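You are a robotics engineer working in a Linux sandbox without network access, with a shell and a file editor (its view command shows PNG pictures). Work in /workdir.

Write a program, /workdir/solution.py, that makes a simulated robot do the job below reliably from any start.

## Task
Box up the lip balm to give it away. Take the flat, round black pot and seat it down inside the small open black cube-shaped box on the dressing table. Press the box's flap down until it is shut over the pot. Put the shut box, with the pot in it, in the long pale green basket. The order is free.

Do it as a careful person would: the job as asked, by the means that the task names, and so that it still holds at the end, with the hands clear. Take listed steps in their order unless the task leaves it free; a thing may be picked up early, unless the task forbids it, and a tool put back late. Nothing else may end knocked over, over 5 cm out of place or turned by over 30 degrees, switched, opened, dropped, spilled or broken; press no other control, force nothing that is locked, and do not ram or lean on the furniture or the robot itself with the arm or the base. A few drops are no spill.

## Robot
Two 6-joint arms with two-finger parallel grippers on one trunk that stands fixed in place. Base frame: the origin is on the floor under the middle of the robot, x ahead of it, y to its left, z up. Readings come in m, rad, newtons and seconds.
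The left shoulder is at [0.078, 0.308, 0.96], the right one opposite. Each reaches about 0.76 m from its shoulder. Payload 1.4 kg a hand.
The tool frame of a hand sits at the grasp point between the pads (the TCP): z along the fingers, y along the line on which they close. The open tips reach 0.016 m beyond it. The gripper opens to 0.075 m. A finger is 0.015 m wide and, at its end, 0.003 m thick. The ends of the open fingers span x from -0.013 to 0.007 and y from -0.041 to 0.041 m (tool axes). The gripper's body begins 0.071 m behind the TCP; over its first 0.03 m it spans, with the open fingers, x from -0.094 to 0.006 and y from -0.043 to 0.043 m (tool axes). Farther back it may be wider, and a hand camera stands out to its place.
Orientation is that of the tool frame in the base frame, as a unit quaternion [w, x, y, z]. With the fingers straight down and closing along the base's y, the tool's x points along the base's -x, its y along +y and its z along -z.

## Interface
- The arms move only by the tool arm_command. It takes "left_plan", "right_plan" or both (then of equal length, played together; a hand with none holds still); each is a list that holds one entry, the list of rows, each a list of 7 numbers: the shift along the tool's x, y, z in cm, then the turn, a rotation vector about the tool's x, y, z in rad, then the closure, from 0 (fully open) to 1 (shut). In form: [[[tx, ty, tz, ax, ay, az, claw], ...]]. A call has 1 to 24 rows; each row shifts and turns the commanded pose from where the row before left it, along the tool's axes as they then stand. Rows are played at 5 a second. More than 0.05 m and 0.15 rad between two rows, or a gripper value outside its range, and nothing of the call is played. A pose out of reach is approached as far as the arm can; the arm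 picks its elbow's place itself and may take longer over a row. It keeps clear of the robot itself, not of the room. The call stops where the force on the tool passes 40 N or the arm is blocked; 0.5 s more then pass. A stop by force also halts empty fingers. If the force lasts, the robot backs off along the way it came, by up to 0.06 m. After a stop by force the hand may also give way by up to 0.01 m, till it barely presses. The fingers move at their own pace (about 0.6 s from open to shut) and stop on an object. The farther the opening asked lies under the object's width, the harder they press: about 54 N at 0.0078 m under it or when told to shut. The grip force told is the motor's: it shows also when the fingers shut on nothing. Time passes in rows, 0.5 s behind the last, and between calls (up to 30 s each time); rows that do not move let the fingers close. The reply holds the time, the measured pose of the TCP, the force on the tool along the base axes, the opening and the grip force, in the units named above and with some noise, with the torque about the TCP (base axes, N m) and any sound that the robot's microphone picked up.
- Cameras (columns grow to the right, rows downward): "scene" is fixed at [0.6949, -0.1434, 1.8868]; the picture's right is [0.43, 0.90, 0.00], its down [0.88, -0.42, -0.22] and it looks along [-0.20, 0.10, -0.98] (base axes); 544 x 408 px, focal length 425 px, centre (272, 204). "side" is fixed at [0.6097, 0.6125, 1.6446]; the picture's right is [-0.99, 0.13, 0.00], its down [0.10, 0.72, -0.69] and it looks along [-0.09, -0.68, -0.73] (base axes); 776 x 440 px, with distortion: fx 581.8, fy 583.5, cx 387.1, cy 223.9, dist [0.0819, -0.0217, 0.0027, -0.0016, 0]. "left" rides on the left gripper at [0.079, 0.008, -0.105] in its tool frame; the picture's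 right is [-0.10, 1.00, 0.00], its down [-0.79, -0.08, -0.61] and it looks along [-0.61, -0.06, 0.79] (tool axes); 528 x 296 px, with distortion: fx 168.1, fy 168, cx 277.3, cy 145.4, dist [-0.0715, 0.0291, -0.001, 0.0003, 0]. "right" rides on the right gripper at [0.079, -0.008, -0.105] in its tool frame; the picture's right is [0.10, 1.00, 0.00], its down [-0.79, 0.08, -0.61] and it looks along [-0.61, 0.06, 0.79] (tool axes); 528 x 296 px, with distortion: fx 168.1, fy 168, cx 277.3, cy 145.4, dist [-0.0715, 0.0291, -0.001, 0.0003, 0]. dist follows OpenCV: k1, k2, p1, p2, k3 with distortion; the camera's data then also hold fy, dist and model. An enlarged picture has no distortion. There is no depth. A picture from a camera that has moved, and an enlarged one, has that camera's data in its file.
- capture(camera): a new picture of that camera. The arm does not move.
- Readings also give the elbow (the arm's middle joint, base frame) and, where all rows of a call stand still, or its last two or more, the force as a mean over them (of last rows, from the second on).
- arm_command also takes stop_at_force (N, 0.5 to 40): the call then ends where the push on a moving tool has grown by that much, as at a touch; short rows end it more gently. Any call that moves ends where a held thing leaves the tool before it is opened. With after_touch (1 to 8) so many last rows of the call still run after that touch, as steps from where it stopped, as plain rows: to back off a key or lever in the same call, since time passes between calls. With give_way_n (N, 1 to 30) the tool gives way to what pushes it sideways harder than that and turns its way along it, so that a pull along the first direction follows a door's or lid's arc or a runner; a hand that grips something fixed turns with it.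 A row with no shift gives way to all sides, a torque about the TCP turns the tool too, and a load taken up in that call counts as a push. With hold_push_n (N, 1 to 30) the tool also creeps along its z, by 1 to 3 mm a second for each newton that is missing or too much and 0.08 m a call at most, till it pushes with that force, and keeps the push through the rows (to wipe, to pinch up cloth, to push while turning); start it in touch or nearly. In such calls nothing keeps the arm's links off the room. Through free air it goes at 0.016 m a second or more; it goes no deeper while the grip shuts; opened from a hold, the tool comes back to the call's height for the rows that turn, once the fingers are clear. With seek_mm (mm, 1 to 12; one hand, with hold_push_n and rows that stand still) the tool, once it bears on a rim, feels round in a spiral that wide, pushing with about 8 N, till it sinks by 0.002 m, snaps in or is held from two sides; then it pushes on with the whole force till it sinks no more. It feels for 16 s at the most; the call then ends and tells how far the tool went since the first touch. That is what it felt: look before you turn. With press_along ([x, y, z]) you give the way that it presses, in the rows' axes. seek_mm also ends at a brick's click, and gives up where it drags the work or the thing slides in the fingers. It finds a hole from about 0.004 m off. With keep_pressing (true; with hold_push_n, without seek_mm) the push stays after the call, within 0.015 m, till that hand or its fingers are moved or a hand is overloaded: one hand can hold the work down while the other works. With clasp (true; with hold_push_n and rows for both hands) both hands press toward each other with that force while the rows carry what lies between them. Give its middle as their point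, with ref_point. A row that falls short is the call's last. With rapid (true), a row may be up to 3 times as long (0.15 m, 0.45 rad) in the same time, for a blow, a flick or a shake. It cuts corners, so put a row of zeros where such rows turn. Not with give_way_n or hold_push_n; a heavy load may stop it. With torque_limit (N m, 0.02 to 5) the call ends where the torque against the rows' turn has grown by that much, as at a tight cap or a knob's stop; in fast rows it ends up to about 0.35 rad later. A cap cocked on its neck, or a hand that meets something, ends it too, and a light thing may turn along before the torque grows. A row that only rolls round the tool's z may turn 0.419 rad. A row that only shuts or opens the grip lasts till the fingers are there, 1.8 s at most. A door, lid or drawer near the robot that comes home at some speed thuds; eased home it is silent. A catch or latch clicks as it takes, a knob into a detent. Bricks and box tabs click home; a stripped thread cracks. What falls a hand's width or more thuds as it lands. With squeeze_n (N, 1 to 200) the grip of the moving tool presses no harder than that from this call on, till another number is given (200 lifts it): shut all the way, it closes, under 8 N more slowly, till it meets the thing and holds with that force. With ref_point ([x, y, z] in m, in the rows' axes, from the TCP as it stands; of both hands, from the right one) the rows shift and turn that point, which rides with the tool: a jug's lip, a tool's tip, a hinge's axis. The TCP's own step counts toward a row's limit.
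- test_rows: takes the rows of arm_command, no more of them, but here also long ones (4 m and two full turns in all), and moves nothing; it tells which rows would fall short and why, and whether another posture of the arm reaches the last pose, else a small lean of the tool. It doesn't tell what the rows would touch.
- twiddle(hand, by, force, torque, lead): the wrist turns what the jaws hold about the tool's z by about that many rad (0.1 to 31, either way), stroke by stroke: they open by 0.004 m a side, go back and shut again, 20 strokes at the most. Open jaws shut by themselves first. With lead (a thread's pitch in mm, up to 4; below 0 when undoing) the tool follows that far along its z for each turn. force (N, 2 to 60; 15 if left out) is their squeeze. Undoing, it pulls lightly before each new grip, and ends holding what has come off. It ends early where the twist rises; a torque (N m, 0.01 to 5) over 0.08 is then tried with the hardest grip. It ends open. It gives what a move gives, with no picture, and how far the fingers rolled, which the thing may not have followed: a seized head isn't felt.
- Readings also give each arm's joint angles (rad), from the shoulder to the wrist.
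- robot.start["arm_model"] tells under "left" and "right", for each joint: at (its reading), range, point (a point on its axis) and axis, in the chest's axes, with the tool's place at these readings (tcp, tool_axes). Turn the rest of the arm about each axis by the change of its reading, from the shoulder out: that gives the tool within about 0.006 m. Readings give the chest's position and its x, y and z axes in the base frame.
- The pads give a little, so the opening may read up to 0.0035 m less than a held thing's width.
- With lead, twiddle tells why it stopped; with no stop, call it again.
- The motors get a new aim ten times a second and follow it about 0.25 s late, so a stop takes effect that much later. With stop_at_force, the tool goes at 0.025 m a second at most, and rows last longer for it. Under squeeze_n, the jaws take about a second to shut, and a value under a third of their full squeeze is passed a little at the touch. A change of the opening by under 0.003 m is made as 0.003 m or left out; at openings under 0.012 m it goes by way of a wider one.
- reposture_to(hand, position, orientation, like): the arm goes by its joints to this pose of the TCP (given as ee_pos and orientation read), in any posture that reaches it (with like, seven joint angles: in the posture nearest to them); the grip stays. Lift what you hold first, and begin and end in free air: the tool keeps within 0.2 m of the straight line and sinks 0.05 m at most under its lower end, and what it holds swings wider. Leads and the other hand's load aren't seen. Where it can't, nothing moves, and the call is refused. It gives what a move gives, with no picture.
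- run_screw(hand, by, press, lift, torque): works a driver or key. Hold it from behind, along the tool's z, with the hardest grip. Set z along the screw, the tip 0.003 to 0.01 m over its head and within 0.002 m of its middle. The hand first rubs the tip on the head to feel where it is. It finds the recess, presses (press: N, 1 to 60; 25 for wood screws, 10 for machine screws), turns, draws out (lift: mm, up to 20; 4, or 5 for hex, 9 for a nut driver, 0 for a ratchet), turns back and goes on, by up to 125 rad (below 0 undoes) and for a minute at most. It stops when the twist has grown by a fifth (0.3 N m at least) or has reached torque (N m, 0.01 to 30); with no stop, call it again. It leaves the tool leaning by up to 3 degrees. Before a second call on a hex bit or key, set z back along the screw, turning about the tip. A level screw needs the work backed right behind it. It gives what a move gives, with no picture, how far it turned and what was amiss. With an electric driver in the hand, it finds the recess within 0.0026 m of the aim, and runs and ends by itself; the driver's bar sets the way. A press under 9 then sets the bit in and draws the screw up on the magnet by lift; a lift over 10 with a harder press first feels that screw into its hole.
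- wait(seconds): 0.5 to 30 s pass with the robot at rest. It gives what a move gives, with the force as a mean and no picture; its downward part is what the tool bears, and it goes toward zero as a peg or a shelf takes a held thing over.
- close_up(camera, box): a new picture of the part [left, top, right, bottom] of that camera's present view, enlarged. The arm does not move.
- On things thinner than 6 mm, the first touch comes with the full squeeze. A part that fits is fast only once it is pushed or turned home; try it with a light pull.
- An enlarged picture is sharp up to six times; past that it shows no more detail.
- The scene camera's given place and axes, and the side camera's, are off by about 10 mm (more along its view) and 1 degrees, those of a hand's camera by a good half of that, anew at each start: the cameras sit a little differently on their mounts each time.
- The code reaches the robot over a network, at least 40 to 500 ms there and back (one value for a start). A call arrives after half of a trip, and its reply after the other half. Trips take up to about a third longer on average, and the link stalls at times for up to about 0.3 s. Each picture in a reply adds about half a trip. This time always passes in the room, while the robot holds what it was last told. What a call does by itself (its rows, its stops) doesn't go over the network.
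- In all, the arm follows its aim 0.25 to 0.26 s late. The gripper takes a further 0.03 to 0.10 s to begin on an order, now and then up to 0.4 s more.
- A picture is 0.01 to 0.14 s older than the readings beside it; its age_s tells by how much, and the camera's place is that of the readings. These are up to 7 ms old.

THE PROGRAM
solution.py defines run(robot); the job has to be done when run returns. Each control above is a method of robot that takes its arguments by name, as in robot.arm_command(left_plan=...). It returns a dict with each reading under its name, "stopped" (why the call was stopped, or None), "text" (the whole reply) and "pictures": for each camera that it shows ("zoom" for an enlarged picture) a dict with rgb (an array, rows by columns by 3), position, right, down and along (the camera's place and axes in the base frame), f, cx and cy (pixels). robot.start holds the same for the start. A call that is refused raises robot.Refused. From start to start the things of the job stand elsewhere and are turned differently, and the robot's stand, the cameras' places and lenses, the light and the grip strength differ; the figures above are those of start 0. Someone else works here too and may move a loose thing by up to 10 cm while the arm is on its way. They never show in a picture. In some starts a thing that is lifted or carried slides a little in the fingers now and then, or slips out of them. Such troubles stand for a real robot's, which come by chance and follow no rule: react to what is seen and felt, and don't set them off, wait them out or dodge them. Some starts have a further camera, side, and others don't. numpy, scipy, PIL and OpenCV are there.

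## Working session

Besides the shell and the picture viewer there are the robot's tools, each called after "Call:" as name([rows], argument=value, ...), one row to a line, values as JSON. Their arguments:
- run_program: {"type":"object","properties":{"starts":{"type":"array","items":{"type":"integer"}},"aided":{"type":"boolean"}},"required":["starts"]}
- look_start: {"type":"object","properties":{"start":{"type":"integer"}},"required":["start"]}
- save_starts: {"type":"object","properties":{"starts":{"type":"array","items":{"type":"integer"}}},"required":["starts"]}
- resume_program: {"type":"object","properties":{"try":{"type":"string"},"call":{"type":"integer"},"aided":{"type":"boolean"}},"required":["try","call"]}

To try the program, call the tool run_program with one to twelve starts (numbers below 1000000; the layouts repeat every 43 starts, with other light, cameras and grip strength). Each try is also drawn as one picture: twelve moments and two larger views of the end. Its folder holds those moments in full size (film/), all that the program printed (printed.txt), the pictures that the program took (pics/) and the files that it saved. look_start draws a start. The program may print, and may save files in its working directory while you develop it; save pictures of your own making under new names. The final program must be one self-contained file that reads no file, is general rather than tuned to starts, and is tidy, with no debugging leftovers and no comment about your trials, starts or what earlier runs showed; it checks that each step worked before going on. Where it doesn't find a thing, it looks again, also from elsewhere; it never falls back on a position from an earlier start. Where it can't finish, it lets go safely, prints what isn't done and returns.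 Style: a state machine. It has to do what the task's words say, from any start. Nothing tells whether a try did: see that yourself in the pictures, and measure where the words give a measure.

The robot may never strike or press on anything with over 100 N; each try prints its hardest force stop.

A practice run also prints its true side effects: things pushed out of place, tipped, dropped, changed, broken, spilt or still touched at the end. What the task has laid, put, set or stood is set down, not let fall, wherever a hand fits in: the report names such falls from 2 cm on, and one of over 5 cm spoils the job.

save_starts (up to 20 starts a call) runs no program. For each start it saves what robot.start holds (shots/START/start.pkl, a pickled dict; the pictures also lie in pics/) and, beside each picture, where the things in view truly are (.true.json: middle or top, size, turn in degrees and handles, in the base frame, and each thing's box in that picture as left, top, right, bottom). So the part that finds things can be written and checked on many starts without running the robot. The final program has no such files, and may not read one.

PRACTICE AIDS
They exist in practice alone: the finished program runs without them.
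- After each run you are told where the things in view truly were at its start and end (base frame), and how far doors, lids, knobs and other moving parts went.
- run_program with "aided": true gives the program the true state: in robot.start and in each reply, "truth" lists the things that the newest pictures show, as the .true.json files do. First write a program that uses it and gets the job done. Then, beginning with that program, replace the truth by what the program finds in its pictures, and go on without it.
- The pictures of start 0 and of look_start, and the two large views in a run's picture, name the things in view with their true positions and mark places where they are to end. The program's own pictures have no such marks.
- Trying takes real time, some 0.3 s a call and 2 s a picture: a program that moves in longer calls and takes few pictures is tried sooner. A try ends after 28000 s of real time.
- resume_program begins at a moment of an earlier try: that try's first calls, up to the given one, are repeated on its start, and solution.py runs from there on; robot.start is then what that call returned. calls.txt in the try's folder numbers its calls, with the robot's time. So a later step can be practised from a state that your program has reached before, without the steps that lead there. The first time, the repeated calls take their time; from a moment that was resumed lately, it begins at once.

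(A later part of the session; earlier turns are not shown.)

View /workdir/v/a.png

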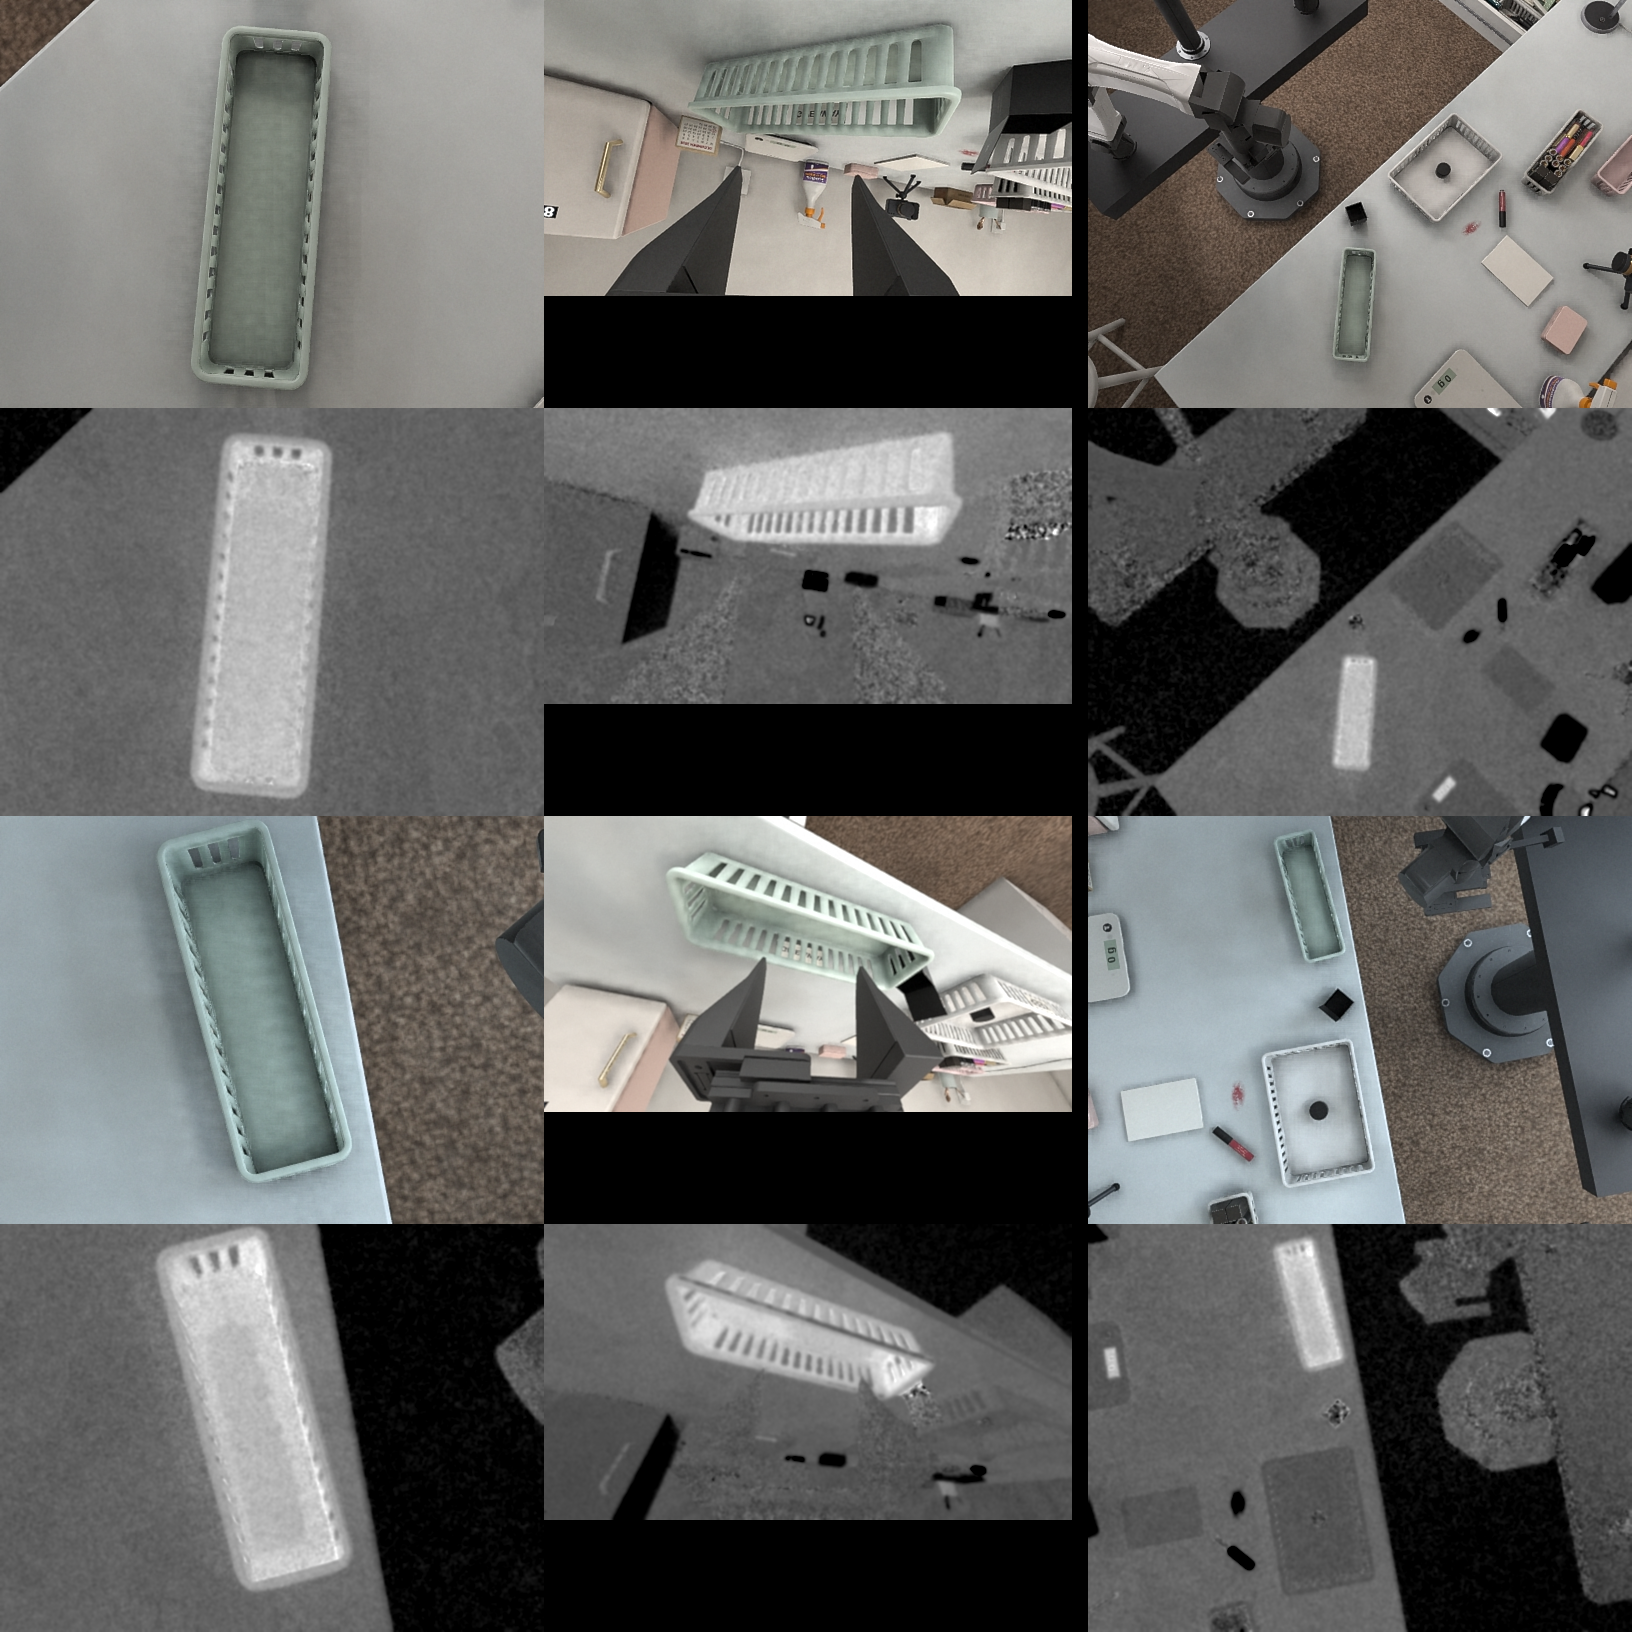

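```bash
cd /workdir; ls; cat lib1.py; cat fit0.py
```

```text
cal0.py
cal1.py
dump.py
fit0.py
fits.pkl
kin.py
lay.py
lib0.py
lib1.py
m.py
mont.py
pics
rect.py
runs
shots
solution.py
src
start0
v
import numpy as np, time, os, pickle, cv2
from scipy.spatial.transform import Rotation as Rot
np.set_printoptions(precision=4,suppress=True,linewidth=200)
def rz(a):
    c,s=np.cos(a),np.sin(a); return np.array([[c,-s,0],[s,c,0],[0,0,1.]])
def ry(a):
    c,s=np.cos(a),np.sin(a); return np.array([[c,0,s],[0,1.,0],[-s,0,c]])
def rx(a):
    c,s=np.cos(a),np.sin(a); return np.array([[1.,0,0],[0,c,-s],[0,s,c]])
DOWN=np.diag([-1.,1,-1])
def toolR(yaw,pitch,roll=0):
    yaw,pitch,roll=np.radians([yaw,pitch,roll]); return rz(yaw)@ry(-pitch)@DOWN@rz(roll)
BASE={'left':np.array([.06,.3,.96]),'right':np.array([.06,-.3,.96])}
SG={'left':-1,'right':1}
LO=np.array([-2.58,-1.535,.035,-1.535,.035,-2.059]);HI=np.array([3.01,2.059,3.054,1.535,3.106,2.059])
def fk(h,q):
    s=SG[h]; R=rz(s*q[0]); p=BASE[h]+R@[.02,0,0]
    R=R@ry(q[1]); p=p+R@[0,0,.264]
    R=R@ry(q[2]-np.pi/2); p=p+R@[.245,0,.06]
    R=R@ry(q[3]-np.pi/2); p=p+R@[0,0,-.074]
    R=R@rx(-s*(q[4]-np.pi/2))@rz(-s*q[5])@DOWN
    return p+R@[.044,0,.1663],R
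def ik(h,p,R):
    s=SG[h]; w=p-R@[.044,0,.1663]-BASE[h]
    az=np.arctan2(w[1],w[0]); M=rz(-az)@R@DOWN   # = ry(phi) rx(b) rz(c)
    b=np.arcsin(-M[1,2]); phi=np.arctan2(M[0,2],M[2,2]); c=np.arctan2(M[1,0],M[1,1])
    r=np.hypot(w[0],w[1])-.02+.074*np.sin(phi); z=w[2]+.074*np.cos(phi)
    l1,l2=.264,np.hypot(.245,.06); d=np.hypot(r,z)
    k=(d*d-l1*l1-l2*l2)/(2*l1*l2)
    if abs(k)>1: return None
    e=np.arccos(k); q2=np.arctan2(r,z)-np.arctan2(l2*np.sin(e),l1+l2*np.cos(e))
    q3=e+np.arctan2(.06,.245)
    return np.array([s*az,q2,q3,phi+np.pi-q2-q3,np.pi/2-s*b,-s*c])
def proj(p,X):
    d=np.array(X)-p['position']; z=d@p['along']
    return p['cx']+p['f']*(d@p['right'])/z, p['cy']+p['f']*(d@p['down'])/z
def pose(r,h):
    q=r[h+'_orientation']; return np.array(r[h+'_ee_pos']),Rot.from_quat([q[1],q[2],q[3],q[0]]).as_matrix()
def joints(r,h): return np.array(r[h+'_joint angles'])[[0,1,3,4,5,6]]
CAM={'left':np.array([.079,.008,-.105]),'right':np.array([.079,-.008,-.105])}
class B:
    def __init__(s,robot):
        s.robot=robot; s.r=robot.start; s.claw={'left':0,'right':0}; s.log=[]; s.jl=[]
        s.c={h:pose(s.r,h) for h in BASE}
        s.mount={}
        for h in BASE:
            P=s.r['pictures'][h]; p,R=pose(s.r,h); s.mount[h]=(R.T@(P['position']-p),R.T@np.array([P['right'],P['down'],P['along']]).T)
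    def path(s,h,poses,**k):
        rows=[];p0,R0=s.c[h]
        for p,R in poses:
            rows.append([*map(float,R0.T@(p-p0)*100),*map(float,Rot.from_matrix(R0.T@R).as_rotvec()),s.claw[h]]); p0,R0=p,R
        for i in range(0,len(rows),24):
            s.r=s.robot.arm_command(**{h+'_plan':[rows[i:i+24]]},**k)
            s.c[h]=poses[min(i+23,len(poses)-1)]
            ex=[l for l in s.r['text'].split('\n') if not l.startswith(('t:','left_','right_','chest')) and 'joints allow' not in l]
            if ex: print('   !',ex)
            if s.r['stopped']: s.c[h]=pose(s.r,h); break
        s.jl.append((h,ik(h,*s.c[h]),joints(s.r,h),pose(s.r,h),s.c[h],s.r[h+'_contact_force']))
    def goq(s,h,q,step=.03,**k):
        q0=ik(h,*s.c[h]); p1,R1=fk(h,q); n=int(max(1,np.ceil(np.abs(q-q0).sum()/.13),np.ceil(1.3*np.linalg.norm(p1-s.c[h][0])/step)))
        s.path(h,[fk(h,q0+(q-q0)*(i+1)/n) for i in range(n)],**k)
    def go(s,h,p,R,step=.03,**k):
        q=ik(h,np.array(p,float),R); assert q is not None and (q>LO).all() and (q<HI).all(),(p,q)
        s.goq(h,q,step,**k)
    def line(s,h,p,R=None,step=.02,**k):
        p0,R0=s.c[h]; R=R0 if R is None else R; p=np.array(p,float); rv=Rot.from_matrix(R0.T@R).as_rotvec()
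        n=int(max(1,np.ceil(np.linalg.norm(p-p0)/step),np.ceil(np.linalg.norm(rv)/.12)))
        s.path(h,[(p0+(p-p0)*(i+1)/n,R0@Rot.from_rotvec(rv*(i+1)/n).as_matrix()) for i in range(n)],**k)
    def settle(s,h,p,R,tol=.0015,n=8):
        for i in range(n):
            p1,R1=pose(s.r,h); e=p-p1
            if np.linalg.norm(e)<tol: break
            s.line(h,s.c[h][0]+e*(1 if i else .8))
        print('settle',i,(pose(s.r,h)[0]-p)*1000)
    def grip(s,h,c,n=4,**k):
        s.claw[h]=c; s.path(h,[s.c[h]]*n,**k); print('grip',h,c,'w',s.r[h+'_grip_width'],'f',s.r[h+'_finger_force'])
    def zoom(s,cam,X,size,tag=''):
        p=dict(s.robot.start['pictures'][cam])
        if cam in BASE:
            t,R=pose(s.r,cam); p['position']=t+R@s.mount[cam][0]; p['right'],p['down'],p['along']=(R@s.mount[cam][1]).T
        u,v=proj(p,X); hh=size*p['f']/((np.array(X)-p['position'])@p['along'])/2
        H,W=p['rgb'].shape[:2]; hh=min(hh,H/2); hw=hh*W/H; u=np.clip(u,hw,W-hw); v=np.clip(v,hh,H-hh)
        r=s.robot.close_up(camera=cam,box=[int(u-hw),int(v-hh),int(u+hw),int(v+hh)]); s.log.append((cam,tag,r,s.r)); return r
    def cap(s,cam,tag=''):
        r=s.robot.capture(camera=cam); s.log.append((cam,tag,r,s.r)); return r
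    def cu(s,cam,box,tag=''):
        r=s.robot.close_up(camera=cam,box=box); s.log.append((cam,tag,r,s.r)); return r
    def save(s): pickle.dump((s.robot.start,s.log,s.jl),open('log.pkl','wb'))
def truth(r): return {t['name']:t for t in r['truth']}
def ok(h,p,R):
    q=ik(h,np.array(p,float),R); return q is not None and (q>LO+.05).all() and (q<HI-.05).all() and q[2]>.5
import numpy as np, cv2, pickle
from lib1 import *
from scipy.optimize import least_squares
class View:
    def __init__(s,p):
        s.pos=np.array(p['position']); s.R=Rot.from_matrix(np.array([p['right'],p['down'],p['along']]).T).as_matrix()
        s.f,s.c=p['f'],np.array([p['cx'],p['cy']])-.5; s.rgb=p['rgb']; s.g=cv2.GaussianBlur(p['rgb'].astype('f').mean(2),(0,0),.6)
    def proj(s,X):
        d=(X-s.pos)@s.R; return s.c+s.f*d[...,:2]/d[...,2:]
def boxparts(ang,a=.0216,b=.0216,H=.0405,L=.0435,Hp=.0415,ap=.0212,fw=.0216,t=.0004):
    body=np.array([[x,y,z] for x in(-a,a) for y in(-b,b) for z in(0,H)])
    d=np.array([-np.cos(ang),0,np.sin(ang)]); n=np.array([np.sin(ang),0,np.cos(ang)])
    flap=np.array([np.array([ap,y,Hp])+l*d+k*n for y in(-fw,fw) for l in(-.001,L) for k in(-t,t)])
    return [body,flap]
def potparts(r=.0185,H=.027,bev=.0015,r0=.0185,bb=.001):
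    t=np.arange(48)*np.pi/24; c=np.c_[np.cos(t),np.sin(t),0*t]
    return [np.vstack([c*rr+[0,0,z] for rr,z in((r0-bb,0),(r0,bb),(r,H-.01),(r,H-bev),(r-bev*.3,H-bev*.3),(r-bev,H))])]
def samples(v,parts,R,t,sp=4):
    uv=[v.proj(P@R.T+t) for P in parts]; hs=[cv2.convexHull(u.astype('f'),returnPoints=False)[:,0] for u in uv]; out=[]
    for k,(u,h) in enumerate(zip(uv,hs)):
        c=u[h].mean(0)
        for i,j in zip(h,np.roll(h,-1)):
            e=u[j]-u[i]; l=np.hypot(*e)
            if l<1.5: continue
            n=np.array([e[1],-e[0]])/l; n*=np.sign(n@(u[i]-c)); m=max(1,int(l/sp))
            for w in (np.arange(m)+.5)/m:
                x=v.proj((parts[k][i]*(1-w)+parts[k][j]*w)@R.T+t)
                if any(cv2.pointPolygonTest(uv[o][hs[o]].astype('f'),tuple(map(float,x+n*3)),True)>-2 for o in range(len(parts)) if o!=k): continue
                out.append((k,i,j,w,*x,*n))
    return np.array(out)
def search(v,x,n,rad):
    s=np.arange(-rad-5,rad+5.01,.5); tg=n[:,::-1]*[1,-1]; pr=0
    for o in(-1,0,1):
        P=x[:,None]+n[:,None]*s[:,None]+tg[:,None]*o
        pr=pr+cv2.remap(v.g,P[...,0].astype('f'),P[...,1].astype('f'),cv2.INTER_LINEAR,borderValue=float('nan'))/3
    i=np.arange(10,len(s)-10); lo=pr[:,i-5]; hi=pr[:,i+5]
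    sc=np.nan_to_num((pr[:,i+2]-pr[:,i-2])/(lo+25),nan=-1)*np.exp(-.5*(s[i]/rad)**2)
    k=i[sc.argmax(1)]; r=np.arange(len(k)); lo=(pr[r,k-7]+pr[r,k-9])/2; hi=(pr[r,k+7]+pr[r,k+9])/2
    w=pr[r[:,None],k[:,None]+np.arange(-6,7)]; fr=((w-lo[:,None])/(hi-lo+1e-6)[:,None])
    d=s[k]+3-(fr.sum(1)-(fr[:,0]+fr[:,-1])/2)*.5
    good=np.nan_to_num(hi)>1.7*np.nan_to_num(lo)+8
    good&=np.abs(np.nan_to_num(d-s[k],nan=9))<1
    return d,good
def observe(v,parts,R,t,rad):
    S=samples(v,parts,R,t); d,g=search(v,S[:,4:6],S[:,6:8],rad); S[:,4:6]+=S[:,6:8]*np.nan_to_num(d)[:,None]; return S[g],len(S)
def resid(v,parts,R,t,S):
    off=np.cumsum([0]+[len(p) for p in parts]); P=np.vstack(parts); k=S[:,0].astype(int); w=S[:,3:4]
    X=P[off[k]+S[:,1].astype(int)]*(1-w)+P[off[k]+S[:,2].astype(int)]*w
    return ((S[:,4:6]-v.proj(X@R.T+t))*S[:,6:8]).sum(1)
def coarse(v,parts,R,t):
    D=np.clip((.5-v.g/np.percentile(v.g,70))/.2,0,1); best=None
    for sc in(-.1,-.05,0,.05,.1):
        t2=t+(t-v.pos)*sc; uv=[v.proj(P@R.T+t2) for P in parts]; lo=np.vstack(uv).min(0).astype(int)-12; hi=np.vstack(uv).max(0).astype(int)+13
        m=np.zeros((hi-lo)[::-1],'u1')
        for u in uv: cv2.fillConvexPoly(m,cv2.convexHull(np.round(u-lo).astype('i4')),1)
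        ring=cv2.dilate(m,np.ones((17,17),'u1'))-m; K=m/m.sum()-ring/ring.sum()
        Dp=cv2.copyMakeBorder(D,80,80,80,80,cv2.BORDER_CONSTANT,value=.4)
        r=cv2.matchTemplate(Dp,K.astype('f'),cv2.TM_CCORR); _,mx,_,loc=cv2.minMaxLoc(r)
        if best is None or mx>best[0]:
            sh=np.array(loc)-80-lo; best=(mx,t2+v.R[:,:2]@sh*((t2-v.pos)@v.R[:,2])/v.f)
    return best
def fit(v,parts,R,t,rsig=(.1,.1,.2)):
    mx,t=coarse(v,parts,R,t); x=np.zeros(6)
    f=lambda x:(Rot.from_rotvec(x[3:]).as_matrix()@R,t+x[:3])
    for rad in(14,8,4,2.5,2.5):
        S,n=observe(v,parts,*f(x),rad)
        if len(S)<10: return None
        x=least_squares(lambda x:np.r_[resid(v,parts,*f(x),S),x[3:]/rsig,x[:3]/.05],x,loss='cauchy',f_scale=rad/6,x_scale=[.001]*3+[.02]*3).x
    r=resid(v,parts,*f(x),S)
    return dict(R=f(x)[0],t=f(x)[1],S=S,n=n,r=r,mx=mx)
def draw(v,parts,F):
    im=(255*(v.rgb/255)**.6).astype('u1').copy()
    for s,r in zip(F['S'],F['r']): cv2.circle(im,(int(s[4]+.5),int(s[5]+.5)),1,(0,255,0) if abs(r)<.5 else (255,0,0) if r>0 else (0,100,255),-1)
    return im
def boxtruth(T):
    b=T['lip balm box']; return rz(np.radians(b['yaw']+90)),np.array(b['centre'])-[0,0,.02]
def pottruth(T): return np.eye(3),np.array(T['lip balm pot']['centre'][:2]+[.752])
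def mont(ims,fn,n=3):
    w=max(i.shape[1] for i in ims);h=max(i.shape[0] for i in ims); M=np.zeros((h*((len(ims)+n-1)//n),w*n,3),'u1')
    for i,im in enumerate(ims): M[h*(i//n):h*(i//n)+im.shape[0],w*(i%n):w*(i%n)+im.shape[1]]=im
    cv2.imwrite(fn,M[...,::-1])
if __name__=='__main__':
    out=[];ims=[]
    for run in('006_start4','006_start13'):
        st,log,jl=pickle.load(open(f'runs/{run}/log.pkl','rb'))
        for k,(cam,tag,r,s) in enumerate(log):
            if tag not in('box','pot'): continue
            v=View(r['pictures']['zoom']); T=truth(r)
            parts=boxparts(np.radians(105)) if tag=='box' else potparts(); R,t=(boxtruth if tag=='box' else pottruth)(T)
            F=fit(v,parts,R,t)
            if F is None: print(run,k,cam,tag,'fail'); continue
            print(run,k,cam,tag,'sc %.2f'%F['mx'],len(F['S']),F['n'],'med %.2f'%np.median(np.abs(F['r'])),'dt',((F['t']-t)*1000).round(1),'dR',np.degrees(Rot.from_matrix(F['R']@R.T).as_rotvec()).round(1))
            out.append((run,k,cam,tag,v,F,R,t,s)); ims.append(draw(v,parts,F)[:296,:528])
    pickle.dump(out,open('fits.pkl','wb')); mont(ims[2:3]+ims[6:10]+ims[15:22],'v/a.png')
```

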